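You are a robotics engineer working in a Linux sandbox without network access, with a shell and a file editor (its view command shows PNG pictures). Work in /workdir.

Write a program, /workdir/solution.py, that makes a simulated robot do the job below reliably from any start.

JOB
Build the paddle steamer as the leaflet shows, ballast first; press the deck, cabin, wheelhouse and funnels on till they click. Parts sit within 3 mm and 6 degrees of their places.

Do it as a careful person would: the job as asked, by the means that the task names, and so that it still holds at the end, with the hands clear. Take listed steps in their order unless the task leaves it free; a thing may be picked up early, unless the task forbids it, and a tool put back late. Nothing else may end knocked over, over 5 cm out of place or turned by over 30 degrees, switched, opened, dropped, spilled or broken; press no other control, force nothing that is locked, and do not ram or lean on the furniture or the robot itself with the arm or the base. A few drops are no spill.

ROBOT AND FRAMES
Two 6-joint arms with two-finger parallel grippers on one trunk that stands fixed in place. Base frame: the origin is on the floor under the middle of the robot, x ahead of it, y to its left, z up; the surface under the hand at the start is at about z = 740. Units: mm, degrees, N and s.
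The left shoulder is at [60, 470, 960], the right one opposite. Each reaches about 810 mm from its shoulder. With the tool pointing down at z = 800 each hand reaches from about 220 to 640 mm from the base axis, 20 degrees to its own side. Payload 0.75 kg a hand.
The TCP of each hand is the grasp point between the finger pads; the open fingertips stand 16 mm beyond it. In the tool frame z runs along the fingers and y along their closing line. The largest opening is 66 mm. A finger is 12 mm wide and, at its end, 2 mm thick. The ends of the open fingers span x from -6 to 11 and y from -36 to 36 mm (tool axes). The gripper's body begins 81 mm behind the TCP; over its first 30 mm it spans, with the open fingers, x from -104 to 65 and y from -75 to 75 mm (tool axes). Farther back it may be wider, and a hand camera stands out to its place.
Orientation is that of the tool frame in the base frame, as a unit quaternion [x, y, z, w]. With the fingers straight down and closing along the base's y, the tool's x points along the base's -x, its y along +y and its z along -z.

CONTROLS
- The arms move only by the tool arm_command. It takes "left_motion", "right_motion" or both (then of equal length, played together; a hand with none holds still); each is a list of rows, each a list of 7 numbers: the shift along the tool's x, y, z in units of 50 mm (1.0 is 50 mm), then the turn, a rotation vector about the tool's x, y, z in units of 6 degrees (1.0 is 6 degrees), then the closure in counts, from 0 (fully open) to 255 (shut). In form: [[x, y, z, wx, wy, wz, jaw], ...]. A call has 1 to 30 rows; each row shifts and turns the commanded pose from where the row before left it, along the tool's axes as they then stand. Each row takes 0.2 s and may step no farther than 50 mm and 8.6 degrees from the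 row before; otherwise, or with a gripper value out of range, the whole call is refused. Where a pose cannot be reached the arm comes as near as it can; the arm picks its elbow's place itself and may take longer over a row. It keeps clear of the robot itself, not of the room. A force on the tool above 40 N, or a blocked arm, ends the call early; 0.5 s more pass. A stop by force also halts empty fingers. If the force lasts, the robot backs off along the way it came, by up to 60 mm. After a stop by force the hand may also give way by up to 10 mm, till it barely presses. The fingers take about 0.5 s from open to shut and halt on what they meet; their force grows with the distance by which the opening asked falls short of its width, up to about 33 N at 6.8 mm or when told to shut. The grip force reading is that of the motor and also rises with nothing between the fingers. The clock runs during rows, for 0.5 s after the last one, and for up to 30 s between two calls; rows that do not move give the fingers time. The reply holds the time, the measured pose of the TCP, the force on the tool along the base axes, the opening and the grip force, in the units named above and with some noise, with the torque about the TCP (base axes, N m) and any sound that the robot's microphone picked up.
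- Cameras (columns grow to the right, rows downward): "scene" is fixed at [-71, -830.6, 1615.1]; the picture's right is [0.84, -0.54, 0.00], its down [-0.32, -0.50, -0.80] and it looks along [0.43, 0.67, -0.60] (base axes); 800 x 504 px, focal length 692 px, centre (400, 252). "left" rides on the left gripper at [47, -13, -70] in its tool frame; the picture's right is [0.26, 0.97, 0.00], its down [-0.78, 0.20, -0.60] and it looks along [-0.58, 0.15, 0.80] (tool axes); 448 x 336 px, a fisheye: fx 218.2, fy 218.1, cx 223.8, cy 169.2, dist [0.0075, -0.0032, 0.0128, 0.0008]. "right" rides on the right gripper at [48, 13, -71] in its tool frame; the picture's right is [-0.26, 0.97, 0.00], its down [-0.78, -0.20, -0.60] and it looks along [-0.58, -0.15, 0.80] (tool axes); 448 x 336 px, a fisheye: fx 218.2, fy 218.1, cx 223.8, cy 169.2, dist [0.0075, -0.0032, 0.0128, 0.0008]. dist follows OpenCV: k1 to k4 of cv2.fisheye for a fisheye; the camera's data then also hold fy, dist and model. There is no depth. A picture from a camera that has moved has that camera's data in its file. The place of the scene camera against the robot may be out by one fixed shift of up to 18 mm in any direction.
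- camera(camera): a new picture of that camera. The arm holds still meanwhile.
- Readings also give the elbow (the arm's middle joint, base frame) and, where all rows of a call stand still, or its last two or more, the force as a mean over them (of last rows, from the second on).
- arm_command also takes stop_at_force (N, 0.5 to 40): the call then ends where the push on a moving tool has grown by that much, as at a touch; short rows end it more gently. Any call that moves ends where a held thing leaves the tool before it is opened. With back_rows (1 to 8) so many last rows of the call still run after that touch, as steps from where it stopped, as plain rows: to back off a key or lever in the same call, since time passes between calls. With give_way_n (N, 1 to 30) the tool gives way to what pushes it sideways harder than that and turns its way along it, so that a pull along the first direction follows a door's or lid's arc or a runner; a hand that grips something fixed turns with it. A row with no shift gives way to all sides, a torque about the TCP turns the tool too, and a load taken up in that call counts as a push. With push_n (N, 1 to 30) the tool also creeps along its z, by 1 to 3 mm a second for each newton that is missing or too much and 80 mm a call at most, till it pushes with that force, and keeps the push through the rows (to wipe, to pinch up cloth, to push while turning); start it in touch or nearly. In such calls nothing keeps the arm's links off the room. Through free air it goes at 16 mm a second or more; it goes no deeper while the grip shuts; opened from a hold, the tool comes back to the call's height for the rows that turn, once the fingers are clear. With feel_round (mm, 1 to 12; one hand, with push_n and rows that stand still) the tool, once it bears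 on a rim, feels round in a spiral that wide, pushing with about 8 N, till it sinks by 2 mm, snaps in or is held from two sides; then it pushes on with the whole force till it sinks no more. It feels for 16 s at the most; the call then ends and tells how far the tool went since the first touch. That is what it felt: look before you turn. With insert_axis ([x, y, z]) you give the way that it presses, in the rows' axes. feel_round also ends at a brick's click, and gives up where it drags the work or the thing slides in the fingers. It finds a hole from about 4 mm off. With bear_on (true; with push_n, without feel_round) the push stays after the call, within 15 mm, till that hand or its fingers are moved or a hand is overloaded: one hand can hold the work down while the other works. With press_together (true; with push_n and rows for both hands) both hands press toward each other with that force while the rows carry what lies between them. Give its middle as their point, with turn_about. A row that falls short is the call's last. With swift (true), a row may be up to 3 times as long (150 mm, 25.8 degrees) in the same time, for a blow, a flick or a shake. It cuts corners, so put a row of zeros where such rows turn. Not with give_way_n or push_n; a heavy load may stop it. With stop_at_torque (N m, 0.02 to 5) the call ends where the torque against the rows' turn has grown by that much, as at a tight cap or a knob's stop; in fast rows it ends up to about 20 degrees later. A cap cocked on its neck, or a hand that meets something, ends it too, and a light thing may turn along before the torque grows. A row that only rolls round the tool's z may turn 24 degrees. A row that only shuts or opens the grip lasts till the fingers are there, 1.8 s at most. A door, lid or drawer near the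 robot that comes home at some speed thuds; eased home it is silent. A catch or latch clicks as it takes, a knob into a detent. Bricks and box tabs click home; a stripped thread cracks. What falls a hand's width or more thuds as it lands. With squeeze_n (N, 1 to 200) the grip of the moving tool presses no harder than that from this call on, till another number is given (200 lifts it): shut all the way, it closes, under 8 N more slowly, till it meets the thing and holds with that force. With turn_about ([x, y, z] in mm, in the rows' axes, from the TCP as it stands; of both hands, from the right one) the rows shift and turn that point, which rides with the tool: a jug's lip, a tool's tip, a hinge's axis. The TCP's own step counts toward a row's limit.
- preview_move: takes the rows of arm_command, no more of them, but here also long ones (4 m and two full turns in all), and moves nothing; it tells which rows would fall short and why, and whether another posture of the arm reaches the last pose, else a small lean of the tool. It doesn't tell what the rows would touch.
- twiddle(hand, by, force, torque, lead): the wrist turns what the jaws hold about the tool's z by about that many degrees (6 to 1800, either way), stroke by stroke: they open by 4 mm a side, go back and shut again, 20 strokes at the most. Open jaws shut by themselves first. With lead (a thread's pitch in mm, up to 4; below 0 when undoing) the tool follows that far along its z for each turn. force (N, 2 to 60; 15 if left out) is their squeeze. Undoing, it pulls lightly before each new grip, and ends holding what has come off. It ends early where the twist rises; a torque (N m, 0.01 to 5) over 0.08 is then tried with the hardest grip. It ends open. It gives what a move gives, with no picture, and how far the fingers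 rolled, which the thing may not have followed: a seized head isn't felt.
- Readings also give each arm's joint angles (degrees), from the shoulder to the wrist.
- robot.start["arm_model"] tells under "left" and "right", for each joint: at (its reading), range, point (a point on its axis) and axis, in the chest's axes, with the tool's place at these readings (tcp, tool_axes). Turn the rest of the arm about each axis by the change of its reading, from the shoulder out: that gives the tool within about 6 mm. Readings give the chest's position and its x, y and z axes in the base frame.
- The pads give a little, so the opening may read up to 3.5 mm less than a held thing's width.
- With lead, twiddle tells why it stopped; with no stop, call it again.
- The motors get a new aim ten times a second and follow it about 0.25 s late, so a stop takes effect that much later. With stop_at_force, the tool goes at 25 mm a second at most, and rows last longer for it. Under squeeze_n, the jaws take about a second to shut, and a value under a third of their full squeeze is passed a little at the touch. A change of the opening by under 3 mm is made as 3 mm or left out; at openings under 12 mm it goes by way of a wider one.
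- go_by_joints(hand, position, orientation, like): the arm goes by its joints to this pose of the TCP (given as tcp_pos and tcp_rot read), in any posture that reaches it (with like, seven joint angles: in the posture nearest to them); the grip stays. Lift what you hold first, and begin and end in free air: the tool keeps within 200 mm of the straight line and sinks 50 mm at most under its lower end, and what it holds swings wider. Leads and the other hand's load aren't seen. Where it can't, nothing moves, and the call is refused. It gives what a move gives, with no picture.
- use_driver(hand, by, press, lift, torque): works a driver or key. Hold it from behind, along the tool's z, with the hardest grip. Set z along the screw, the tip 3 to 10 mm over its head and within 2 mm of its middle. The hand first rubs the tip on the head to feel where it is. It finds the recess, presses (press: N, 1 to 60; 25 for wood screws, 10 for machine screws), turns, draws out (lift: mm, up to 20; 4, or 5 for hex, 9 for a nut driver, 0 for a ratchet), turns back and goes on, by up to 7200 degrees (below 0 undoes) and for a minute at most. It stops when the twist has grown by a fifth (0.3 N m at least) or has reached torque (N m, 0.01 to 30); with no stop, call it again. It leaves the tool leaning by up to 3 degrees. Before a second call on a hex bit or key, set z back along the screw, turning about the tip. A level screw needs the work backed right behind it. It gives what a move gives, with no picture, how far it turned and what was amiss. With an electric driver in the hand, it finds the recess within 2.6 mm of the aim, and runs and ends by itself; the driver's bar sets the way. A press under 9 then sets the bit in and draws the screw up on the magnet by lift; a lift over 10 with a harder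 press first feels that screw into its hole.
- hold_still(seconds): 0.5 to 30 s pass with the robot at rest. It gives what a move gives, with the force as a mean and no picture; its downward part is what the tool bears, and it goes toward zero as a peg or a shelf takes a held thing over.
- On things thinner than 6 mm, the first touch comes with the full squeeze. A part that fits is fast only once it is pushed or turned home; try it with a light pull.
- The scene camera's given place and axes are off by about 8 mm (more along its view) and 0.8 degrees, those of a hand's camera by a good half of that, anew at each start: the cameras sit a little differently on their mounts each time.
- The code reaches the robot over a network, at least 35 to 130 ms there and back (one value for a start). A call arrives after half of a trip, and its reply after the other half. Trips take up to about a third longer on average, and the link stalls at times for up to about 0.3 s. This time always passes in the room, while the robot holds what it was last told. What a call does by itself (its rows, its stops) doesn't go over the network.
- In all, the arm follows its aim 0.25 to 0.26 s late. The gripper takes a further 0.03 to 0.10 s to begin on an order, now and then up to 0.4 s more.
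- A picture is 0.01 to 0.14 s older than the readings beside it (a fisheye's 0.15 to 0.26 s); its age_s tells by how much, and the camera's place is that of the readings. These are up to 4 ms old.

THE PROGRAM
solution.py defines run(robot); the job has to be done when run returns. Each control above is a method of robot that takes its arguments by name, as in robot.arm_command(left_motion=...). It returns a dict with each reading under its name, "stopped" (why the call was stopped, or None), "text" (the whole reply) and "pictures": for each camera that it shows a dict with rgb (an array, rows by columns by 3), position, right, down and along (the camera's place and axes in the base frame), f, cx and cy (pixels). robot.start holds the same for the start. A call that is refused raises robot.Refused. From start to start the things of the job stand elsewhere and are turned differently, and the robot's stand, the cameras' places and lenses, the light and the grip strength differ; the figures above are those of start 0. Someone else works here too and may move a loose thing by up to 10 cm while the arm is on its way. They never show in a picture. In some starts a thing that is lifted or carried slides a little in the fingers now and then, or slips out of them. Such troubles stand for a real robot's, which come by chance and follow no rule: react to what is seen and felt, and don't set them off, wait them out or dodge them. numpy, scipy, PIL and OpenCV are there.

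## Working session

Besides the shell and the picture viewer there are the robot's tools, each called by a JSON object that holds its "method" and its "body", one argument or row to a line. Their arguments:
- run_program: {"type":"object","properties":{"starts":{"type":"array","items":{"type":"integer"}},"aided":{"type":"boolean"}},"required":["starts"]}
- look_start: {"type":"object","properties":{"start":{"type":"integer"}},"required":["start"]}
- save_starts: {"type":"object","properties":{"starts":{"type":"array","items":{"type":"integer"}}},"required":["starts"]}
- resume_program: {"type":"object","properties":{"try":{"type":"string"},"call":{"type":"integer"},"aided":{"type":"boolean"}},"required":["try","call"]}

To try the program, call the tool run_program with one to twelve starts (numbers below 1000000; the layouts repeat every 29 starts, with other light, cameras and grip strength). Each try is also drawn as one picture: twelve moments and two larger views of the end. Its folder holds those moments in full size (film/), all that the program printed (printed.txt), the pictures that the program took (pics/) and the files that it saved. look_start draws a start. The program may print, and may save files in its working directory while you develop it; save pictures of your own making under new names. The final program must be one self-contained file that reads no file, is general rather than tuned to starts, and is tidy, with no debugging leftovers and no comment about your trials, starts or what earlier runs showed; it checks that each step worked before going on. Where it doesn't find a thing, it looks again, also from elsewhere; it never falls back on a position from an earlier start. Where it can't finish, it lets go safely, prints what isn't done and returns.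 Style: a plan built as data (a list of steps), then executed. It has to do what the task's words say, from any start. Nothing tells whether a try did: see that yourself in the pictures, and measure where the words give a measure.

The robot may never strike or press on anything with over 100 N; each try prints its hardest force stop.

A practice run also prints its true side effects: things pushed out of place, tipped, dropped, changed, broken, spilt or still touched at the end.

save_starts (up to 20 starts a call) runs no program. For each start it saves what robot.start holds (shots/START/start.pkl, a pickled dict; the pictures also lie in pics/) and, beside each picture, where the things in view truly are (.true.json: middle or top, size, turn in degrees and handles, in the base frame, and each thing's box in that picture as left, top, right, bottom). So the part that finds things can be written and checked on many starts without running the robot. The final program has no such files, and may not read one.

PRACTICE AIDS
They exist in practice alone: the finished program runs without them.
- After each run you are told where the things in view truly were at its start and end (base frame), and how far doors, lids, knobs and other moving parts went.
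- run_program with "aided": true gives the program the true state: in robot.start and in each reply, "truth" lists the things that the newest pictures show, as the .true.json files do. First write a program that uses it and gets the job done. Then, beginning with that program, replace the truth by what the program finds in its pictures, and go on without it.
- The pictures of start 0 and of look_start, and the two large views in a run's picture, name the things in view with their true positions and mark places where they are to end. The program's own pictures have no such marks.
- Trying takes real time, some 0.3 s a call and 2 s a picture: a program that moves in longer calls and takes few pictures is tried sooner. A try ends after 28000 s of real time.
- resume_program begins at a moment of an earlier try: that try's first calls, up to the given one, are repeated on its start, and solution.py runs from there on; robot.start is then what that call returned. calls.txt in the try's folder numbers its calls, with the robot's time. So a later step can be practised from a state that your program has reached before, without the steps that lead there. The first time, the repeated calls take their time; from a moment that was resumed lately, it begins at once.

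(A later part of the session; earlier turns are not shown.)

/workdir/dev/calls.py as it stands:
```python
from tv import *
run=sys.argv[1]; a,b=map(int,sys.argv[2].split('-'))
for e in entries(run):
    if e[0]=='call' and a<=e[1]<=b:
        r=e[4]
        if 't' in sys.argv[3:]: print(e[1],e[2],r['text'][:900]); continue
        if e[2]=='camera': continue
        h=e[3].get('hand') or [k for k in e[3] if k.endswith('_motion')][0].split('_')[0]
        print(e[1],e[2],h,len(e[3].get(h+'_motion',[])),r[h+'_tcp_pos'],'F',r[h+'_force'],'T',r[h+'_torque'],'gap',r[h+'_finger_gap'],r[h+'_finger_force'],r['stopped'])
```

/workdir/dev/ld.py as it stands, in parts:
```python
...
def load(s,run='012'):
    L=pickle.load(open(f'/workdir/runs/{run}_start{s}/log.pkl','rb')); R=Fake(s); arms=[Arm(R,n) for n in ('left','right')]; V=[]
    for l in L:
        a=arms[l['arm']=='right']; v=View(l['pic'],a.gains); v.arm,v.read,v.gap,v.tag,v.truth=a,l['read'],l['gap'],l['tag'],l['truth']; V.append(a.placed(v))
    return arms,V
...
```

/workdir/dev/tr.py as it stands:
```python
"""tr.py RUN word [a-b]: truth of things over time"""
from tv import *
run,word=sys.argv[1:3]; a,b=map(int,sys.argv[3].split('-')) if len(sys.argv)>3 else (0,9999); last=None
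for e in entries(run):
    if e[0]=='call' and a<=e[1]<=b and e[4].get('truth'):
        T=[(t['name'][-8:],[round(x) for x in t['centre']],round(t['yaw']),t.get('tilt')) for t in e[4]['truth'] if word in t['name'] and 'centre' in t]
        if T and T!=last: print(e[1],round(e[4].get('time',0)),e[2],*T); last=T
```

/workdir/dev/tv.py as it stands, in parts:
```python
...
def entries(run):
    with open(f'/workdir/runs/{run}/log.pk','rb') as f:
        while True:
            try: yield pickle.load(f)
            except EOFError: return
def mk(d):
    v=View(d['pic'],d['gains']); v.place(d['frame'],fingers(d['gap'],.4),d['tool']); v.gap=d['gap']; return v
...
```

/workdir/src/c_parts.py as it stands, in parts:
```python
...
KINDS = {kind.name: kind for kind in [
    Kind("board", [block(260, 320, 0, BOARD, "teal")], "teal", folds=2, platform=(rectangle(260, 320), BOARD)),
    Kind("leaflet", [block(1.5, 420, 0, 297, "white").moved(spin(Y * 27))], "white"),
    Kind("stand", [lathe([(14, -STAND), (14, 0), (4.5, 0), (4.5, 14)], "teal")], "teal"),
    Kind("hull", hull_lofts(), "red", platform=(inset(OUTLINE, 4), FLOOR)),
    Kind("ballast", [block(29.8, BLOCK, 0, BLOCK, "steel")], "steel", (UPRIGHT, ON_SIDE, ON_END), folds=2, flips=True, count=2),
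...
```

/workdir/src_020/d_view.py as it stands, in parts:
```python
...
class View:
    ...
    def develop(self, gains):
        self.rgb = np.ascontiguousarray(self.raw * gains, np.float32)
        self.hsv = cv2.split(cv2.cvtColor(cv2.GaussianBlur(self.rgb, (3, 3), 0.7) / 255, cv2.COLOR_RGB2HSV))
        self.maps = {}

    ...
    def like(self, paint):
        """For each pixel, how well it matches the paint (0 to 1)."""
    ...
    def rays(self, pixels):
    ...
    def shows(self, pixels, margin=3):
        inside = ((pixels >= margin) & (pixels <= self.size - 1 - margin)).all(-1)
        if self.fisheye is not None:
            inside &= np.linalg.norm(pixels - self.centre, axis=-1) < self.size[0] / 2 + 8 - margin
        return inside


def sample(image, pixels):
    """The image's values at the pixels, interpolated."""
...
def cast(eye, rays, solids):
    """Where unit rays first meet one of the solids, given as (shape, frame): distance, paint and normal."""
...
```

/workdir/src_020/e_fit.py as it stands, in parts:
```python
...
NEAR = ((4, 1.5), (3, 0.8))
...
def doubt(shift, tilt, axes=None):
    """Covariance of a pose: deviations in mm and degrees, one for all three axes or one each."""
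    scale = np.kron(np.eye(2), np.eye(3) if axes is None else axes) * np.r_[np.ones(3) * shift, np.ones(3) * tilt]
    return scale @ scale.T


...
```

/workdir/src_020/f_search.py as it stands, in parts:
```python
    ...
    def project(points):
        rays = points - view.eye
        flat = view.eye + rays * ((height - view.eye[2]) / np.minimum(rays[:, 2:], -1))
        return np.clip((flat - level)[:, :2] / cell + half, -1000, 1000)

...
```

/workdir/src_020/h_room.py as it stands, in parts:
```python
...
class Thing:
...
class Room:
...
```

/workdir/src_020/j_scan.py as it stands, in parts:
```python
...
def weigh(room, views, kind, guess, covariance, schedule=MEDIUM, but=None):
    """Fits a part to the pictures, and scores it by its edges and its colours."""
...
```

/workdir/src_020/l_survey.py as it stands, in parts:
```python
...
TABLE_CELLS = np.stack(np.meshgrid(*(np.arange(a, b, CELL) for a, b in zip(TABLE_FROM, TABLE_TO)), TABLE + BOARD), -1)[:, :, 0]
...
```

```bash
cd /workdir/dev && export OMP_NUM_THREADS=1 OPENBLAS_NUM_THREADS=1 && cat core.py ft1.py; cat > hs.py <<'E'
"""hs.py kind paint: HSV of that paint's pixels in traced views, against the picture's wood"""
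from tv import *
kind,paint=sys.argv[1:3]
for run in sorted(os.listdir('/workdir/runs')):
    if run[:3]<'016' or not os.path.exists(f'/workdir/runs/{run}/log.pk'): continue
    wood={}
    for e in entries(run):
        if e[0]!='trace' or not e[4]: continue
        if e[2]=='survey':
            for d in e[4]:
                v=mk(d); px=v.project(TABLE_CELLS[10:-10,10:-50]); c=sample(v.rgb,px[v.shows(px)&(sample(v.open,px)==1)]); h,s,w=cv2.cvtColor(c[None]/255,cv2.COLOR_RGB2HSV)[0].T
                ok=(abs(h-40)<18)&(s>.12)&(w>.3)
                if ok.sum()>300: wood.setdefault(d['arm'],[]).append(np.median(c[ok,1])/255)
            print(run,{a:np.percentile(w,[0,50,100]).round(2) for a,w in wood.items()})
        if e[2] in('last','aim','check') and (e[3]==kind or e[3].endswith(' '+kind)):
            d=e[4][0]; v=mk(d); T=[Thing(KINDS[k],f) for k,f,s in e[5]]; t=T[0]
            g=np.indices(v.size).T.reshape(-1,2)[::2]; dist,p,n=cast(v.eye,v.rays(g),[t.solid]); ok=(p==paint)&(sample(v.open,g)==1)
            if ok.sum()<20: continue
            H=np.array([sample(c,g[ok]) for c in v.hsv]); H[0]=(H[0]+90)%360-90
            print('   ',e[1],e[2],d['arm'],'mean %.2f'%(v.rgb.mean()/255),*[np.percentile(c,[15,50,85]).round(2) for c in H],'like %.2f'%sample(v.like(paint),g[ok]).mean())
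E
python hs.py mast brown
```

```text
import glob as _g
for _f in sorted(_g.glob('/workdir/src/[a-z]_*.py')):
    exec(compile(open(_f).read(),_f,'exec'),globals())
import pickle, json, time, sys, os
np.set_printoptions(suppress=True,precision=2,linewidth=200)
def sheet(ims,cols,out='/workdir/v/m.png'):
    ims=list(ims)
    while len(ims)%cols: ims.append(ims[0]*0)
    cv2.imwrite(out,np.vstack([np.hstack(ims[i:i+cols]) for i in range(0,len(ims),cols)])[...,::-1])
def plot(series,title='',w=500,h=380,line=False):
    """series: list of (x,y,colour)"""
    im=np.full((h,w,3),255,'u1'); xs=np.concatenate([np.ravel(s[0]) for s in series]); ys=np.concatenate([np.ravel(s[1]) for s in series])
    x0,x1,y0,y1=xs.min(),xs.max()+1e-9,ys.min(),ys.max()+1e-9; f=lambda x,y:(int(45+(x-x0)/(x1-x0)*(w-55)),int(h-25-(y-y0)/(y1-y0)*(h-45)))
    for t in np.linspace(0,1,5):
        a=f(x0+t*(x1-x0),y0); b=f(x0,y0+t*(y1-y0)); cv2.line(im,a,(a[0],20),(225,)*3); cv2.line(im,b,(w-10,b[1]),(225,)*3)
        cv2.putText(im,f'{x0+t*(x1-x0):.3g}',(a[0]-18,h-8),0,.4,0); cv2.putText(im,f'{y0+t*(y1-y0):.2f}',(1,b[1]+4),0,.4,0)
    for x,y,c in series:
        P=[f(a,b) for a,b in zip(np.ravel(x),np.ravel(y))]
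        for p in P: cv2.circle(im,p,2,c,-1)
        if line: cv2.polylines(im,[np.array(P)],False,c)
    cv2.putText(im,title,(50,14),0,.5,0); return im
from tv import *
D=pickle.load(open('close.pkl','rb'))
def setup(d):
    room=Room(); room.boards=[Thing(KINDS['board'],f) for f in d['boards']]; room.leaflet=[Thing(KINDS['leaflet'],f) for f in d['leaflet']]
    room.loose=[Thing(KINDS[k],f,score=s) for k,f,s in d['things']]; t=room.loose.pop(d['target']); return room,t,[mk(x) for x in d['views']]
def rests(room,t,V):
    kind=t.kind; out=[]; allr=kind.rests
    for r in allr:
        kind.rests=(r,); f=explain(room,V,V[-1],kind,V[-1].project(t.middle),0.5*kind.shape.radius+5); out.append(f[0] if f else None)
    kind.rests=allr; return out
if __name__=='__main__':
  for d in D:
    if d['kind'] not in sys.argv[1:]: continue
    room,t,V=setup(d); F=rests(room,t,V)
    print(d['run'],d['n'],d['kind'],'tilt',d['truth']['tilt'],'z',d['truth']['centre'][2],' '.join(f'{f.score:.2f}(t{angle_between(f.frame[:3,2],Z):.0f} z{f.middle[2]:.0f})' for f in F))
    707 last right mean 0.33 [27.92 31.72 52.87] [0.32 0.65 0.74] [0.19 0.24 0.28] like 0.80
    715 aim right mean 0.30 [24.13 28.11 30.35] [0.66 0.82 0.91] [0.15 0.21 0.32] like 0.90
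    721 aim right mean 0.34 [25.14 28.94 30.62] [0.69 0.82 0.91] [0.16 0.23 0.35] like 0.90
    729 check right mean 0.29 [27.09 28.57 32.94] [0.5  0.61 0.71] [0.32 0.36 0.41] like 0.98
    676 last right mean 0.32 [28.72 32.14 47.48] [0.31 0.64 0.78] [0.3  0.34 0.37] like 0.80
    683 aim right mean 0.32 [28.39 31.19 33.42] [0.77 0.93 0.97] [0.12 0.18 0.32] like 0.85
    689 aim right mean 0.29 [26.92 30.82 33.03] [0.8  0.94 0.97] [0.11 0.17 0.31] like 0.83
    697 check right mean 0.32 [31.2  32.51 34.69] [0.62 0.73 0.83] [0.32 0.36 0.41] like 0.95
    637 last right mean 0.44 [29.48 31.89 59.64] [0.31 0.63 0.74] [0.31 0.41 0.47] like 0.75
    644 aim right mean 0.34 [26.39 30.47 32.38] [0.81 0.93 0.97] [0.13 0.19 0.31] like 0.86
    648 aim right mean 0.37 [27.41 30.97 32.71] [0.81 0.93 0.97] [0.14 0.21 0.33] like 0.89
    653 check right mean 0.33 [29.54 31.44 34.11] [0.64 0.77 0.83] [0.29 0.35 0.43] like 0.95
    840 check right mean 0.33 [ 9.88 31.14 35.81] [0.61 0.78 0.92] [0.29 0.5  0.74] like 0.49
019_start10 {'left': array([0.53, 0.57, 0.64]), 'right': array([0.56, 0.61, 0.7 ])}
019_start11 {'left': array([0.45, 0.5 , 0.61]), 'right': array([0.43, 0.5 , 0.57])}
019_start13 {'left': array([0.64, 0.75, 0.83]), 'right': array([0.61, 0.73, 0.78])}
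019_start15 {'left': array([0.6 , 0.64, 0.74]), 'right': array([0.6 , 0.73, 0.77])}
019_start17 {'left': array([0.52, 0.59, 0.7 ]), 'right': array([0.53, 0.58, 0.62])}
019_start20 {'left': array([0.53, 0.61, 0.66]), 'right': array([0.56, 0.67, 0.75])}
019_start4 {'left': array([0.61, 0.72, 0.77]), 'right': array([0.66, 0.74, 0.81])}
019_start5 {'left': array([0.3 , 0.33, 0.39]), 'right': array([0.41, 0.56, 0.68])}
019_start6 {'left': array([0.4 , 0.49, 0.63]), 'right': array([0.42, 0.52, 0.6 ])}
019_start9 {'left': array([0.7 , 0.79, 0.84]), 'right': array([0.6 , 0.65, 0.7 ])}
020_start32 {'left': array([0.54, 0.59, 0.61]), 'right': array([0.56, 0.59, 0.66])}
    590 last right mean 0.29 [29.36 32.48 50.22] [0.3  0.59 0.73] [0.25 0.28 0.33] like 0.79
    596 aim right mean 0.28 [27.13 30.64 32.47] [0.76 0.91 0.96] [0.13 0.19 0.32] like 0.89
    601 aim right mean 0.26 [26.25 30.58 32.55] [0.78 0.91 0.97] [0.12 0.18 0.3 ] like 0.88
    608 check right mean 0.28 [29.71 30.99 33.78] [0.63 0.72 0.78] [0.29 0.33 0.35] like 0.98
    842 check right mean 0.28 [11.1  29.63 33.56] [0.65 0.82 0.9 ] [0.31 0.41 0.61] like 0.61
020_start39 {'left': array([0.42, 0.6 , 0.71]), 'right': array([0.44, 0.59, 0.67])}
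    615 last right mean 0.36 [29.97 31.5  42.48] [0.42 0.65 0.76] [0.31 0.37 0.43] like 0.86
    621 aim right mean 0.30 [28.83 30.91 32.52] [0.76 0.89 0.94] [0.17 0.24 0.33] like 0.95
    627 aim right mean 0.30 [28.52 30.88 32.44] [0.76 0.89 0.95] [0.17 0.24 0.33] like 0.94
    635 check right mean 0.34 [29.44 30.47 32.56] [0.6  0.69 0.77] [0.4  0.45 0.53] like 0.72
    752 check right mean 0.41 [14.3  32.37 34.77] [0.7  0.92 0.97] [0.29 0.4  0.54] like 0.72
020_start41 {'left': array([0.55, 0.74, 0.82]), 'right': array([0.67, 0.72, 0.78])}
    600 last right mean 0.47 [28.59 32.34 64.26] [0.26 0.54 0.61] [0.4  0.45 0.5 ] like 0.62
    607 aim right mean 0.39 [29.56 31.83 33.67] [0.73 0.89 0.96] [0.16 0.22 0.38] like 0.93
    612 aim right mean 0.36 [29.55 31.7  33.92] [0.75 0.91 0.97] [0.14 0.2  0.33] like 0.93
    620 check right mean 0.40 [29.11 31.57 34.79] [0.58 0.67 0.78] [0.37 0.44 0.53] like 0.76
    844 check right mean 0.41 [11.67 32.46 34.98] [0.68 0.91 0.97] [0.26 0.32 0.44] like 0.76
020_start48 {'left': array([0.37, 0.53, 0.62]), 'right': array([0.54, 0.67, 0.82])}
    711 last right mean 0.43 [29.5  31.15 46.28] [0.39 0.62 0.71] [0.38 0.47 0.55] like 0.51
    721 last right mean 0.46 [29.8  32.12 49.81] [0.35 0.62 0.69] [0.42 0.5  0.56] like 0.38
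    730 last right mean 0.43 [29.85 33.53 48.89] [0.36 0.62 0.74] [0.36 0.41 0.47] like 0.77
    737 aim right mean 0.47 [27.94 28.91 30.7 ] [0.57 0.6  0.73] [0.43 0.66 0.81] like 0.26
    740 aim right mean 0.50 [28.1  29.02 30.93] [0.57 0.61 0.75] [0.44 0.67 0.83] like 0.25
    745 check right mean 0.49 [27.87 28.52 31.4 ] [0.54 0.57 0.63] [0.68 0.81 0.92] like 0.00
    750 check right mean 0.40 [27.9  28.49 29.93] [0.55 0.59 0.65] [0.61 0.73 0.85] like 0.01
```

```bash
cd /workdir/dev && export OMP_NUM_THREADS=1 OPENBLAS_NUM_THREADS=1 && grep -n "check\|aim" ../runs/020_start48/trace.txt | awk '{print $1,$3,$4,$5,$6}' | tr '\n' ';' | cut -c1-1500; python tv.py 020_start48 730,745,750 p; ls ../runs/020_start48/film | head -20
```

```text
28:155 aim fore ballast off[-3.9;31:161 aim fore ballast off[1.8;36:167 check fore ballast score[1.48];43:182 aim aft ballast off[-1.8;46:185 aim aft ballast off[0.2;51:190 check aft ballast score[1.48];58:205 aim paddle wheel off[-0.9;61:211 aim paddle wheel off[-0.6;66:219 check paddle wheel score[1.45];95:291 aim deck off[-2.6 0.9;98:294 aim deck off[64.9 3.1;101:302 aim deck off[-1.0 -1.3;117:332 aim port barrel off[-1.8;120:336 aim port barrel off[0.7;125:344 check port barrel score[1.13];132:359 aim starboard barrel off[-0.0;135:365 aim starboard barrel off[-0.7;140:372 check starboard barrel score[1.13];147:387 aim port lifebuoy off[-2.0;150:391 aim port lifebuoy off[0.1;155:396 check port lifebuoy score[1.07];162:411 aim starboard lifebuoy off[-4.9;165:417 aim starboard lifebuoy off[0.2;170:425 check starboard lifebuoy score[1.05];177:441 aim cabin off[-1.9 -1.1;180:444 aim cabin off[0.3 1.3;224:564 aim aft funnel off[-0.8;227:569 aim aft funnel off[-0.4;234:573 aim aft funnel off[0.8;237:579 aim aft funnel off[-0.1;263:654 aim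 fore funnel off[-1.5;266:658 aim fore funnel off[0.5;278:683 aim wheelhouse off[-2.6 -1.9;281:689 aim wheelhouse off[1.0 -1.2;304:737 aim mast off[-0.1 3.7;307:740 aim mast off[0.1 -0.3;312:745 check mast score[-0.08] off[0.5;314:750 check mast score[0.39] off[-0.3;
00_0s.png
01_57s.png
02_96s.png
03_174s.png
04_282s.png
05_448s.png
06_617s.png
07_852s.png
08_1053s.png
09_1305s.png
10_1527s.png
11_1819s.png
```

View /workdir/v/m.png

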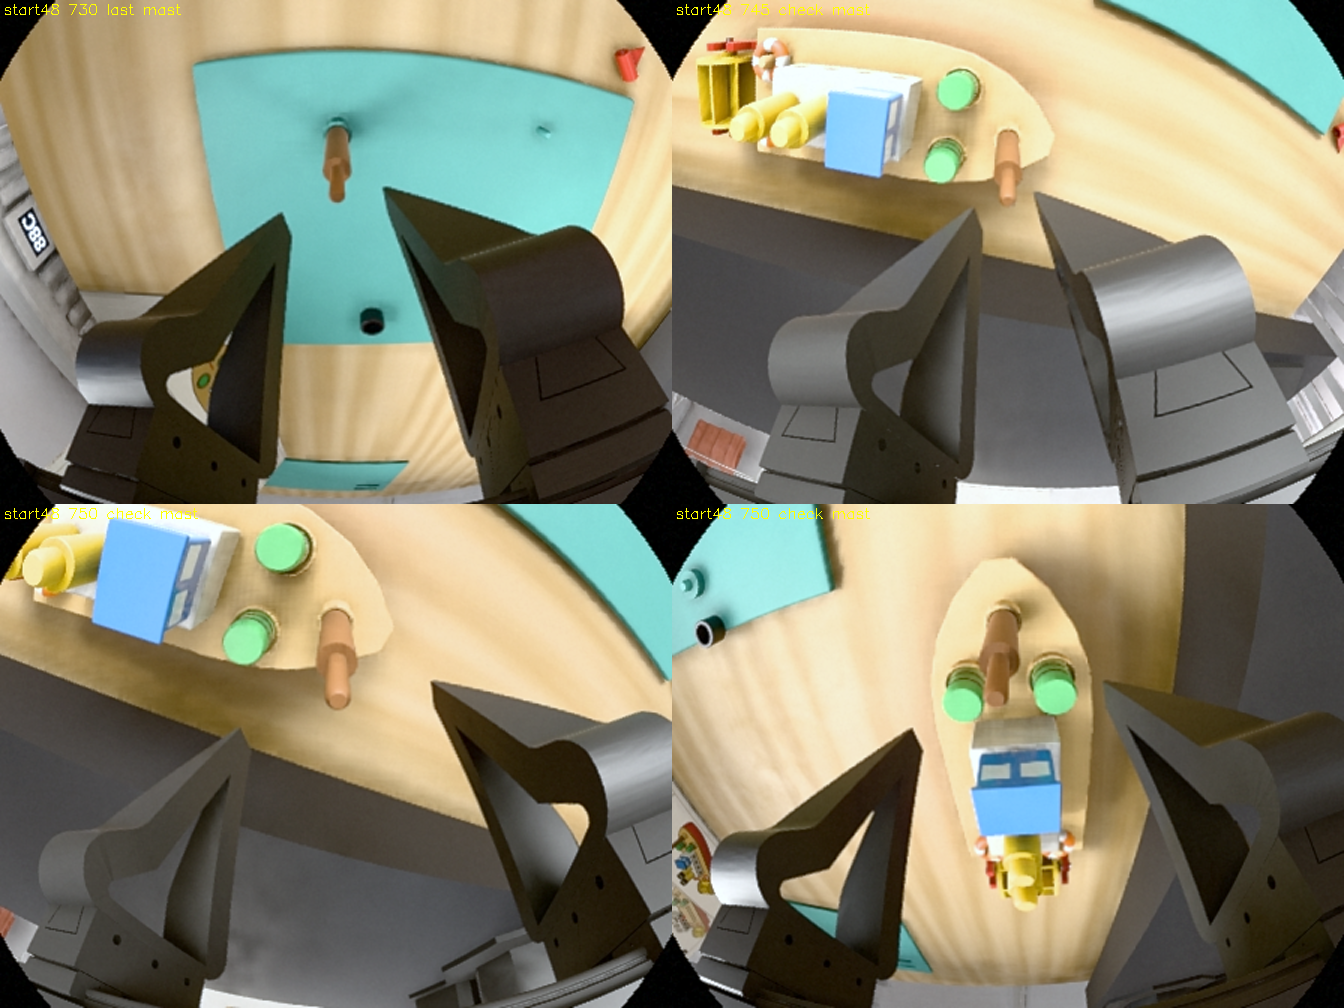

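```bash
cd /workdir/dev && export OMP_NUM_THREADS=1 OPENBLAS_NUM_THREADS=1 && cat > ck.py <<'E'
"""collects check/last views -> check.pkl"""
from tv import *
out=[]
for run in sorted(os.listdir('/workdir/runs')):
    if run[:3]<'016' or not os.path.exists(f'/workdir/runs/{run}/log.pk'): continue
    boat=None; loose=[]
    for e in entries(run):
        if e[0]!='trace' or not e[4]: continue
        if e[2]=='aim': boat=e[5]
        if e[2]=='find': loose=e[5]
        if e[2]=='check': out.append(dict(run=run,n=e[1],tag='check',name=e[3],views=e[4],thing=e[5][0],others=boat,old=e[6]['score']))
        if e[2]=='last': out.append(dict(run=run,n=e[1],tag='last',name=e[3],views=e[4],thing=e[5][0],others=loose,old=e[6]['score']))
pickle.dump(out,open('check.pkl','wb')); print(len(out))
E
cat > ck2.py <<'E'
from tv import *
D=pickle.load(open('check.pkl','rb')); R={}
def level(v):
    h,s,w=(c[v.open>0] for c in v.hsv); ok=(abs(h-40)<10)&(s>.15)&(s<.55)&(w>.25)
    return np.median(w[ok]) if ok.sum()>2000 else np.nan
for d in D:
    k,f,_=d['thing']; kind=KINDS[k]
    if k=='hull': continue
    room=Room(); T=[Thing(KINDS[a],b) for a,b,c in d['others']]; same=[t for t in T if t.kind is kind]
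    if same: T.remove(min(same,key=lambda t:np.linalg.norm(t.frame[:3,3]-f[:3,3])))
    room.boat=T; V=[mk(x) for x in d['views']]; L=[level(v) for v in V]; s=[weigh(room,V,kind,f,doubt([2,2,1.5],4),NEAR).score]
    for v,x,l in zip(V,d['views'],L):
        if l>0: v.develop(x['gains']*0.68/l)
    s.append(weigh(room,V,kind,f,doubt([2,2,1.5],4),NEAR).score)
    R.setdefault((k,d['tag']),[]).append((*s,L[0]))
for k,a in sorted(R.items()):
    a=np.array(a); print(k,len(a),'raw',np.percentile(a[:,0],[0,10,50]),'norm',np.percentile(a[:,1],[0,10,50]),'level',np.nanpercentile(a[:,2],[0,50,100]))
E
python ck.py && python ck2.py
```

```text
429
('ballast', 'check') 24 raw [1.34 1.46 1.52] norm [1.32 1.45 1.52] level [0.6  0.75 0.95]
('ballast', 'last') 28 raw [1.23 1.29 1.35] norm [1.23 1.29 1.36] level [0.56 0.68 0.89]
('barrel', 'check') 30 raw [1.02 1.11 1.16] norm [1.03 1.12 1.17] level [0.62 0.79 0.95]
('barrel', 'last') 34 raw [0.92 1.   1.16] norm [0.98 1.02 1.15] level [0.55 0.7  0.95]
('cabin', 'check') 5 raw [1.55 1.56 1.6 ] norm [1.55 1.56 1.6 ] level [0.61 0.69 0.82]
('cabin', 'last') 12 raw [1.61 1.62 1.67] norm [1.62 1.63 1.67] level [0.44 0.61 0.77]
('deck', 'check') 6 raw [0.98 0.98 1.02] norm [0.97 0.98 1.01] level [0.72 0.77 0.85]
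('deck', 'last') 26 raw [0.94 0.97 1.07] norm [0.94 0.97 1.07] level [0.46 0.65 0.8 ]
('funnel', 'check') 10 raw [0.41 0.41 1.07] norm [0.4  0.41 1.07] level [0.61 0.77 0.89]
('funnel', 'last') 58 raw [-0.09  1.    1.38] norm [-0.09  0.98  1.39] level [0.37 0.67 0.94]
('funnel top', 'check') 18 raw [0.97 1.12 1.28] norm [1.08 1.12 1.22] level [0.61 0.77 0.92]
('funnel top', 'last') 16 raw [-0.05  0.68  1.33] norm [-0.05  0.64  1.31] level [0.59 0.72 0.88]
('lifebuoy', 'check') 30 raw [0.75 0.81 1.07] norm [0.75 0.8  1.07] level [0.57 0.8  0.93]
('lifebuoy', 'last') 22 raw [1.25 1.3  1.36] norm [1.2  1.27 1.37] level [0.53 0.74 0.9 ]
('mast', 'check') 12 raw [-0.08  0.44  1.02] norm [0.03 0.83 1.03] level [0.6  0.82 0.96]
('mast', 'last') 9 raw [0.81 0.91 1.29] norm [1.22 1.23 1.33] level [0.61 0.75 0.87]
('pennant', 'check') 9 raw [1.19 1.24 1.31] norm [1.2  1.23 1.3 ] level [0.65 0.82 0.87]
('pennant', 'last') 21 raw [1.12 1.15 1.24] norm [1.12 1.14 1.24] level [0.58 0.66 0.88]
('wheel', 'check') 16 raw [1.15 1.18 1.47] norm [1.15 1.18 1.46] level [0.63 0.78 0.91]
('wheel', 'last') 12 raw [1.4  1.48 1.57] norm [1.41 1.42 1.56] level [0.54 0.66 0.86]
('wheelhouse', 'check') 5 raw [1.3  1.31 1.53] norm [1.3  1.31 1.53] level [0.62 0.71 0.83]
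('wheelhouse', 'last') 14 raw [1.26 1.27 1.34] norm [1.25 1.26 1.34] level [0.46 0.71 0.82]
```

```bash
cd /workdir/dev; cat > ins.py <<'E'
"""insertion statistics: lateral offset (boat axes) at 'in' and whether it went in"""
from tv import *
R={}
for run in sorted(os.listdir('/workdir/runs')):
    if run[:3]<(sys.argv[1] if sys.argv[1:] else '016') or not os.path.exists(f'/workdir/runs/{run}/log.pk'): continue
    for e in entries(run):
        if e[0]!='trace': continue
        if e[2]=='aim': name=e[3]; arm=e[4][0]['arm']
        if e[2]=='over': over=e[6]['off']
        if e[2]=='in':
            o=e[6]['off']; R.setdefault(name.replace('fore ','').replace('aft ','').replace('port ','').replace('starboard ',''),[]).append((run,e[1],arm,over,o,o[2]-e[6]['want']))
for k,a in R.items():
    bad=[r for r in a if r[5]>=2.5]; good=[r for r in a if r[5]<2.5]
    print(k,len(a),'bad',len(bad),'good mean',np.mean([r[4][:2] for r in good],0),'drift',np.mean([r[4][:2]-r[3][:2] for r in good],0),np.std([r[4][:2]-r[3][:2] for r in good],0),'z',np.percentile([r[5] for r in good],[10,50,90]))
    for r in bad: print('     ',r[0],r[1],r[2],r[3][:2],r[4][:2],'%.1f'%r[5])
E
python ins.py
```

```text
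ballast 31 bad 7 good mean [-0.28  0.51] drift [-0.39  0.75] [0.54 0.82] z [-1.07  0.08  0.9 ]
      016_start16 127 left [-0.37  0.37] [-0.28 -1.58] 4.6
      016_start16 136 left [-0.49 -0.56] [ 0.28 -0.62] 3.5
      016_start2 151 left [0.38 0.42] [ 1.38 -1.34] 5.1
      016_start3 119 left [-0.21 -1.02] [ 0.19 -3.36] 5.6
      016_start3 128 left [ 0.05 -2.14] [ 0.7  -1.46] 3.0
      016_start3 137 left [ 0.   -0.66] [ 2.02 -2.93] 3.1
      016_start3 143 left [-0.53  1.47] [-0.54 -0.49] 3.1
paddle wheel 12 bad 0 good mean [0.16 0.15] drift [0.33 0.09] [0.74 1.31] z [-0.33  0.32  1.38]
deck 15 bad 3 good mean [-0.1  -0.13] drift [ 0.1  -0.02] [0.61 0.78] z [0.52 0.94 1.66]
      016_start3 260 left [-0.8   0.88] [-0.53  1.42] 3.3
      016_start8 237 left [ 0.61 -0.29] [ 0.6  -0.77] 4.6
      016_start8 243 left [-0.14 -0.36] [ 0.83 -1.36] 4.8
barrel 27 bad 5 good mean [-0.23 -0.08] drift [-0.18 -0.09] [0.54 0.99] z [-0.06  0.66  1.32]
      016_start10 262 right [1.38 1.65] [2.86 3.41] 8.1
      016_start10 271 right [-0.17  0.37] [2.18 3.93] 9.5
      016_start10 278 right [-0.32  0.33] [3.84 3.89] 11.0
      016_start10 287 right [-0.48 -0.35] [2.23 2.69] 9.2
      016_start8 283 right [0.99 1.11] [0.39 0.33] 3.0
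lifebuoy 23 bad 1 good mean [-0.16 -0.02] drift [-0.22 -0.03] [0.9  1.21] z [-0.75  0.36  1.59]
      016_start3 407 right [0.43 1.62] [-0.67 -0.03] 2.7
cabin 11 bad 0 good mean [-0.3  -0.18] drift [-0.2  -0.36] [0.45 0.87] z [-0.7   0.75  1.85]
funnel 23 bad 1 good mean [-0.03 -0.2 ] drift [-0.07 -0.24] [0.46 0.73] z [-0.85  0.79  1.54]
      020_start48 570 right [-0.38  0.03] [0.34 1.26] 4.0
wheelhouse 18 bad 7 good mean [-0.28  0.21] drift [-0.28  0.22] [0.54 0.81] z [-1.57  0.5   1.89]
      016_start14 595 left [0.3  0.11] [ 0.15 -0.47] 3.1
      016_start16 596 left [ 1.54 -3.33] [ 0.82 -2.33] 5.2
      016_start16 605 left [ 1.05 -2.01] [-0.08 -0.96] 3.5
      020_start39 552 left [ 0.41 -0.28] [ 0.2  -0.84] 3.8
      020_start39 559 left [ 0.33 -0.01] [ 0.86 -1.29] 4.1
      020_start39 584 left [0.17 0.24] [ 0.68 -0.5 ] 3.4
      020_start41 568 left [-0.08  0.43] [ 0.25 -0.16] 3.7
mast 7 bad 0 good mean [-0.04 -0.11] drift [-0.06 -0.11] [0.87 0.88] z [-0.32  0.65  0.8 ]
funnel top 12 bad 2 good mean [-0.   -0.32] drift [ 0.01 -0.24] [0.93 0.82] z [-0.36  0.28  1.18]
      020_start39 682 right [-0.44 -0.18] [-0.37  1.04] 2.7
      020_start39 693 right [0.17 0.66] [0.4  0.37] 3.7
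pennant 5 bad 0 good mean [-0.18 -0.03] drift [-0.2   0.28] [0.58 0.76] z [-0.36  0.47  1.13]
```

```bash
cd /workdir && awk '/== deck/{f=1} /== port barrel/{f=0} f' runs/020_start48/trace.txt | cut -c1-200 | head -44; echo; awk '/== pennant/{f=1} f' runs/020_start32/trace.txt | cut -c1-170 | grep -v "check\|boat\|==\|parent" | head -70
```

```text
219 423s == deck cpu[51.44]
221 426s seek deck 
224 431s seek deck 
227 435s seek deck 
234 450s find deck score[1.52]
237 461s last deck score[1.34] moved[0.1 -0.2 -1.4 -0.2 0.2 0.1] cost[5.42] tilt[37.52]
241 466s grip deck gap[16.00] width[16.20] miss[1.5 0.3 -1.5 0.0 0.2 0.1] shut[-0.2 -0.2 -0.2 0.0 -0.1 -0.0]
244 474s held deck best[0] q[1.2 1.1 1.1 1.1 0.9 0.9] change[0.3 0.3 0.1 0.2 0.4 0.1] grip[] plumb[-0.6 -0.0 0.8]
244 474s put deck tilt[37.24] at[420.0 240.0 750.0]
247 479s down  miss[0.2 -0.4 -0.3 -0.2 -0.2 -0.1]
249 482s == deck cpu[59.08]
254 491s find deck score[1.18]
257 498s last deck score[0.99] moved[0.6 0.1 0.0 0.2 -0.3 -0.1] cost[0.03] tilt[0.21]
260 502s grip deck gap[38.40] width[38.30] miss[0.7 -0.1 -0.9 -0.0 0.1 0.3] shut[-0.0 0.3 -0.0 -0.1 -0.0 -0.2]
262 505s   ! stopped in row 5 (left hand): the held thing left the tool; the commanded pose is now the measured one [] 
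262 505s MISHAP the left arm fell short: stopped in row 5 (left hand): the held thing left the tool; the commanded pose is now the measured one 
262 505s == deck cpu[63.19]
268 514s find deck score[1.18]
271 525s last deck score[0.99] moved[-1.2 0.5 -0.1 0.0 -0.2 -0.1] cost[0.03] tilt[0.12]
274 528s grip deck gap[38.10] width[38.30] miss[0.4 0.4 -0.7 0.0 0.2 -0.1] shut[-1.1 -0.1 0.1 -0.0 -0.3 -0.0]
276 531s   ! stopped in row 4 (left hand): the held thing left the tool; the commanded pose is now the measured one [] 
276 531s MISHAP the left arm fell short: stopped in row 4 (left hand): the held thing left the tool; the commanded pose is now the measured one 
276 531s == deck cpu[68.78]
282 540s find deck score[1.17]
285 551s last deck score[0.99] moved[-0.1 0.1 -0.0 0.0 -0.3 0.1] cost[0.03] tilt[0.16]
288 555s grip deck gap[38.10] width[38.30] miss[-0.2 0.2 -0.8 0.0 -0.0 0.4] shut[0.0 -0.1 -0.0 -0.0 0.0 -0.4]
291 561s held deck best[0] q[1.2 1.1 1.1 1.1 0.9 0.9] change[-0.6 0.2 0.1 0.3 -0.2 -0.2] grip[] plumb[0.0 -0.0 1.0]
291 561s boat  q[0.00] length[0.00] moved[0.0 0.0 -1.2 0.2 -0.3 0.0] z[0.00]
291 561s aim deck off[-2.6 0.9 26.2 0.3 0.5 -0.0]
294 564s held deck best[0] q[1.3 1.2 1.2 1.2 1.0 1.0] change[-0.6 0.2 0.2 0.3 -0.2 -0.2] grip[] plumb[0.0 -0.0 1.0]
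294 564s boat  q[0.86] length[170.23] moved[-0.5 0.8 -0.7 0.2 -0.3 -0.2] z[0.60]
294 564s aim deck off[64.9 3.1 25.1 0.4 0.9 0.4]
302 575s held deck best[0] q[1.1 1.0 1.0 1.0 0.8 0.8] change[-0.6 0.2 0.2 0.4 -0.3 -0.1] grip[] plumb[0.0 -0.0 1.0]
302 575s boat  q[0.00] length[0.00] moved[0.0 0.0 -0.6 -0.0 -0.1 -0.0] z[0.00]
302 575s aim deck off[-1.0 -1.3 8.8 -0.5 0.3 0.1]
305 579s over  off[-0.1 0.6 8.6]
306 581s in  off[0.1 -0.1 3.3] want[2]
307 582s seat  off[0.1 -0.5 2.6]
308 583s press  push[10] F[1.5 -1.4 10.4] went[0.1 0.0 -0.2 0.0 -0.1 -0.0]
309 584s press  push[15] F[-0.5 0.7 13.6] went[0.0 0.1 -0.3 0.0 -0.0 -0.0]
310 585s press  push[20] F[-0.1 1.0 18.1] went[-0.1 0.3 -0.4 0.1 -0.0 -0.0]
311 586s   !  ['heard: snap'] 
311 586s press  push[25] F[1.5 -2.3 24.9] went[0.4 0.3 -1.3 0.1 -0.1 0.0]
315 590s boat  q[0.37] length[524.47] moved[0.6 -0.3 1.5 -0.5 -0.2 0.1] z[2.13]

662 1268s find pennant score[1.23]
665 1273s last pennant score[1.23] moved[0.9 0.7 -0.3 -0.2 0.2 0.0] cost[13.38] tilt[7.39]
669 1278s grip pennant gap[21.50] width[21.80] miss[0.6 0.8 -2.4 -0.3 0.1 0.2] shut[0.1 0.4 -0.4 0.0 0.1 -0.4]
672 1292s   ! stopped in row 22 (right hand): the held thing left the tool; the commanded pose is now the measured one [] 
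672 1292s MISHAP the right arm fell short: stopped in row 22 (right hand): the held thing left the tool; the commanded pose is now the measured one 
678 1301s find pennant score[1.11]
681 1309s last pennant score[0.80] moved[4.3 2.5 1.4 0.2 0.0 0.3] cost[9.16] tilt[42.43]
684 1313s grip pennant gap[20.70] width[12] miss[0.9 -0.1 -5.8 0.3 0.0 -0.2] shut[0.0 -0.0 0.0 -0.0 0.0 0.0]
686 1316s MISHAP the fingers missed the pennant 
691 1327s find pennant score[1.09]
694 1335s last pennant score[1.02] moved[0.8 1.4 0.6 0.9 -0.2 0.6] cost[9.17] tilt[37.13]
697 1339s grip pennant gap[27.40] width[12] miss[0.1 1.0 -5.4 -0.1 0.3 -0.1] shut[-0.0 0.0 0.0 -0.0 -0.0 0.0]
699 1342s MISHAP the fingers missed the pennant 
704 1352s find pennant score[1.14]
707 1361s last pennant score[1.09] moved[2.9 0.7 1.9 2.2 -1.4 1.1] cost[10.97] tilt[44.21]
710 1365s grip pennant gap[27.00] width[12] miss[0.9 0.3 -5.2 0.2 0.1 -0.1] shut[-0.0 0.0 0.0 0.0 0.0 -0.0]
712 1368s MISHAP the fingers missed the pennant 
717 1379s find pennant score[1.15]
721 1388s last pennant score[1.20] moved[2.6 -0.1 1.3 1.3 -1.3 1.1] cost[13.26] tilt[47.04]
724 1393s grip pennant gap[33.10] width[12] miss[0.6 0.0 -6.5 0.2 -0.2 0.0] shut[0.0 0.0 0.0 0.0 0.0 0.0]
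726 1395s MISHAP the fingers missed the pennant 
731 1407s find pennant score[1.17]
734 1411s last pennant score[1.12] moved[0.7 -0.5 0.0 -0.1 -0.2 -0.4] cost[13.29] tilt[5.18]
737 1416s grip pennant gap[21.70] width[21.80] miss[-0.2 -0.1 -0.5 -0.1 0.1 -0.1] shut[0.0 0.1 0.0 -0.0 -0.0 -0.0]
740 1423s held pennant best[0] q[1.4 1.3 1.3 1.3 1.1 1.1] change[0.0 0.7 0.2 0.2 -0.3 0.3] grip[] plumb[-0.1 0.0 1.0]
740 1423s put pennant tilt[8.69] at[424.6 -444.7 746.0]
743 1428s down  miss[0.8 0.2 5.2 0.0 -0.2 0.0]
750 1440s find pennant score[1.19]
754 1451s last pennant score[1.09] moved[1.8 -0.3 0.7 2.0 0.5 0.8] cost[8.68] tilt[43.26]
757 1455s grip pennant gap[33.60] width[12] miss[0.5 0.6 -4.3 0.4 0.2 -0.0] shut[-0.0 0.0 -0.0 0.0 0.0 -0.0]
759 1458s MISHAP the fingers missed the pennant 
764 1469s find pennant score[1.23]
767 1475s last pennant score[1.09] moved[1.7 -0.2 -0.4 0.2 0.5 0.1] cost[9.32] tilt[38.98]
771 1481s grip pennant gap[0.00] width[12] miss[0.0 -0.1 -3.8 -0.6 0.3 0.0] shut[0.2 0.4 -0.4 -0.3 0.1 0.0]
773 1484s MISHAP the fingers missed the pennant 
778 1494s find pennant score[1.08]
782 1505s last pennant score[0.84] moved[0.9 -2.8 1.1 -0.2 -0.1 0.1] cost[9.83] tilt[42.42]
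785 1509s grip pennant gap[21.10] width[12] miss[-0.1 0.9 -4.8 -0.3 -0.3 -0.0] shut[0.0 0.0 0.0 0.0 0.0 -0.0]
787 1512s MISHAP the fingers missed the pennant 
792 1523s find pennant score[1.11]
795 1531s last pennant score[1.06] moved[0.1 -1.7 1.2 -1.9 -0.4 -0.6] cost[11.59] tilt[43.04]
799 1537s grip pennant gap[11.40] width[12] miss[-0.8 -0.2 -3.8 -0.2 -0.1 0.1] shut[-0.4 0.6 0.4 -0.2 -0.0 -0.0]
802 1545s held pennant best[1] q[0.8 0.9 0.9 0.9 0.7 0.7] change[0.3 0.1 -1.7 0.1 -5.6 0.5] grip[] plumb[0.6 0.4 0.7]
802 1545s put pennant tilt[50.48] at[370.2 -285.9 740.0]
805 1549s down  miss[2.8 0.8 5.7 0.9 -0.4 -0.2]
812 1564s find pennant score[1.30]
815 1571s last pennant score[1.34] moved[1.4 0.3 0.8 0.1 0.1 -0.1] cost[0.45] tilt[0.08]
819 1577s grip pennant gap[11.60] width[12] miss[0.3 -0.2 -2.4 0.2 0.1 0.1] shut[0.1 0.8 -0.1 -0.2 0.0 0.0]
822 1584s held pennant best[0] q[1.3 1.3 1.3 1.3 1.1 1.1] change[0.1 -0.1 -0.2 -0.1 0.7 0.2] grip[] plumb[-0.0 0.0 1.0]
822 1584s aim pennant off[0.1 1.7 48.3 1.1 -0.8 0.3]
828 1591s held pennant best[0] q[1.3 1.3 1.3 1.3 1.1 1.1] change[0.2 -0.1 -0.2 -0.0 0.7 0.2] grip[] plumb[-0.0 0.0 1.0]
828 1591s aim pennant off[0.4 -0.5 30.4 -0.2 -0.2 0.1]
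829 1593s over  off[0.4 -0.4 30.5]
830 1595s in  off[-0.3 0.3 21.7] want[20.70]
831 1597s seat  off[0.4 0.3 0.1]
```

```bash
cd /workdir && for r in runs/01[67]* runs/020*; do echo -n "$r: "; awk '/ put /{k=$4; t=$0; sub(/.*tilt\[/,"",t); sub(/\..*/,"",t)} / down /{printf "%s/%s:%s ", k,t,$6}' $r/trace.txt; echo; done; cd dev; python calls.py 020_start48 258-263; python tr.py 020_start48 deck 250-292; python calls.py 020_start32 666-673;  python calls.py 020_start32 682-685; python tr.py 020_start32 pennant 660-830
```

```text
runs/016_start10: hull/1:-0.6 deck/29:-0.4 barrel/24:34.1 
runs/016_start14: hull/23:-1.4 deck/37:0.5 barrel/0:-0.5 barrel/52:-0.2 funnel/7:-1.1 funnel/53:-0.8 funnel/29:-0.9 funnel/52:-1.0 
runs/016_start16: hull/4:-1.8 deck/30:-0.1 funnel/8:-0.5 funnel/51:0.7 funnel/0:-1.1 funnel/52:0.9 wheelhouse/36:-0.1 
runs/016_start2: hull/13:-0.9 deck/32:-0.1 barrel/52:62.3 barrel/45:75.9 barrel/52:0.8 cabin/15:0.9 funnel/0:0.0 funnel/49:0.3 funnel/0:0.5 funnel/52:0.4 
runs/016_start3: hull/4:-0.6 deck/30:-1.3 barrel/53:4.6 funnel/22:2.4 funnel/53:5.2 
runs/016_start8: hull/15:-0.5 deck/29:1.1 funnel/52:-0.3 
runs/017_start10: hull/1:-0.6 deck/29:0.1 funnel/29:7.8 funnel/0:12.0 funnel/22:0.2 funnel/51:1.4 funnel/43:12.0 funnel/43:13.3 
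runs/017_start16: hull/6:-0.1 ballast/6:-1.5 ballast/51:2.1 deck/29:-0.4 funnel/0:-1.1 funnel/52:0.4 funnel/0:-0.1 funnel/52:0.0 wheelhouse/36:-0.3 
runs/020_start32: hull/23:0.3 deck/30:-1.1 barrel/52:5.2 funnel/22:2.7 funnel/52:6.2 pennant/8:5.2 pennant/50:5.7 
runs/020_start39: hull/3:-1.0 deck/29:-0.2 funnel/36:-0.8 funnel/51:1.9 
runs/020_start41: hull/14:1.8 ballast/0:-1.1 ballast/52:2.2 deck/22:0.1 funnel/52:1.3 wheelhouse/15:-0.6 pennant/22:3.6 pennant/8:-0.0 pennant/8:2.5 pennant/8:2.5 pennant/59:0.3 
runs/020_start48: hull/15:1.5 deck/37:-0.3 funnel/29:-0.8 funnel/52:0.6 funnel/7:-0.8 funnel/52:0.1 
258 go_by_joints left 0 [406.2, 244.0, 797.6] F [-1.4, 0.5, 0.4] T [0.0, -0.02, 0.0] gap 59.9 0.1 None
259 arm_command left 6 [406.8, 244.9, 769.6] F [0.0, -0.3, 0.4] T [-0.04, -0.03, -0.02] gap 59.9 0.1 None
260 arm_command left 2 [407.0, 245.2, 769.6] F [0.4, 0.1, 1.0] T [0.11, 0.36, -0.05] gap 38.4 33.5 None
261 arm_command left 6 [406.4, 245.1, 797.4] F [2.0, -0.7, -1.7] T [0.02, 0.03, -0.03] gap 38.4 33.3 None
262 arm_command left 18 [407.0, 242.5, 842.7] F [-0.8, 0.7, -1.3] T [-0.02, -0.05, 0.04] gap 0.0 23.9 stopped in row 5 (left hand): the held thing left the tool; the commanded pose is now the measured one
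263 go_by_joints left 0 [406.1, 242.4, 842.9] F [-0.4, 0.1, -0.2] T [0.04, 0.0, -0.01] gap 0.0 23.3 None
250 485 arm_command ('mer deck', [416, 237, 753], -30, 0)
260 502 arm_command ('mer deck', [417, 237, 753], -30, 0)
261 504 arm_command ('mer deck', [416, 238, 781], -31, 0)
262 505 arm_command ('mer deck', [416, 240, 753], -32, 0)
274 528 arm_command ('mer deck', [417, 240, 753], -32, 0)
275 530 arm_command ('mer deck', [415, 241, 781], -32, 0)
276 531 arm_command ('mer deck', [416, 240, 753], -31, 0)
288 555 arm_command ('mer deck', [416, 241, 753], -31, 0)
289 556 arm_command ('mer deck', [415, 241, 781], -31, 0)
290 561 arm_command ('mer deck', [274, -43, 806], -90, 1)
666 go_by_joints right 0 [363.5, -261.3, 790.4] F [0.0, 0.7, 1.0] T [-0.04, 0.01, -0.01] gap 31.9 0.1 None
667 arm_command right 6 [366.9, -261.2, 763.6] F [1.5, 0.5, -0.6] T [-0.04, 0.05, 0.0] gap 31.9 0.1 None
668 arm_command right 4 [366.8, -262.4, 763.8] F [0.0, 0.8, -1.1] T [0.06, -0.09, 0.02] gap 31.9 0.0 None
669 arm_command right 2 [367.1, -262.3, 764.2] F [0.3, -0.1, -0.3] T [0.04, -0.07, 0.01] gap 21.5 32.5 None
670 arm_command right 6 [367.2, -262.7, 793.8] F [0.8, 0.8, -1.3] T [-0.06, 0.0, -0.05] gap 21.5 33.2 None
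671 arm_command right 30 [412.2, -390.5, 826.7] F [2.3, 1.0, -1.4] T [-0.05, 0.03, -0.04] gap 21.5 33.4 None
672 arm_command right 22 [419.1, -469.1, 783.5] F [-0.5, -0.3, -0.1] T [-0.04, 0.01, -0.01] gap 0.0 26.0 stopped in row 22 (right hand): the held thing left the tool; the commanded pose is now the measured one
673 go_by_joints right 0 [418.5, -468.6, 783.7] F [-1.2, 0.6, -0.4] T [0.0, -0.06, 0.0] gap 0.0 25.9 None
682 go_by_joints right 0 [418.5, -489.8, 775.2] F [-0.2, -0.5, -0.8] T [0.01, 0.0, -0.03] gap 21.7 0.1 None
683 arm_command right 6 [426.3, -472.6, 759.5] F [-6.1, -2.8, 7.0] T [-0.09, 0.08, -0.11] gap 20.9 0.1 None
684 arm_command right 4 [426.6, -472.6, 759.4] F [-6.6, -3.4, 8.8] T [-0.07, 0.02, -0.01] gap 20.7 0.0 None
685 arm_command right 2 [426.6, -472.5, 759.4] F [-4.5, -2.9, 8.4] T [-0.07, 0.09, -0.01] gap 20.7 0.1 None
660 1263 go_by_joints (' pennant', [363, -273, 744], 82, 90)
669 1278 arm_command (' pennant', [364, -273, 745], 82, 89)
670 1280 arm_command (' pennant', [364, -273, 774], 82, 89)
671 1287 arm_command (' pennant', [420, -383, 808], -135, 84)
672 1292 arm_command (' pennant', [429, -464, 744], -36, 90)
738 1418 arm_command (' pennant', [429, -463, 774], -36, 90)
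739 1423 arm_command (' pennant', [417, -464, 765], 33, 97)
742 1426 arm_command (' pennant', [418, -464, 746], 34, 97)
743 1428 arm_command (' pennant', [419, -464, 746], 33, 96)
744 1429 arm_command (' pennant', [418, -464, 744], 32, 90)
771 1481 arm_command (' pennant', [406, -443, 744], 24, 90)
799 1537 arm_command (' pennant', [408, -445, 747], 31, 90)
800 1539 arm_command (' pennant', [408, -444, 777], 31, 90)
801 1545 arm_command (' pennant', [356, -288, 771], -14, 7)
804 1548 arm_command (' pennant', [356, -286, 751], -14, 1)
805 1549 arm_command (' pennant', [357, -285, 751], -14, 0)
819 1577 arm_command (' pennant', [357, -284, 751], -14, 0)
820 1579 arm_command (' pennant', [357, -284, 780], -13, 0)
821 1584 arm_command (' pennant', [276, -109, 908], -89, 0)
824 1587 arm_command (' pennant', [275, -111, 889], -89, 1)
825 1588 arm_command (' pennant', [276, -110, 889], -90, 1)
826 1590 arm_command (' pennant', [276, -112, 889], -90, 1)
827 1591 arm_command (' pennant', [276, -111, 889], -90, 1)
829 1593 arm_command (' pennant', [277, -111, 889], -90, 1)
830 1595 arm_command (' pennant', [276, -110, 881], -90, 1)
```

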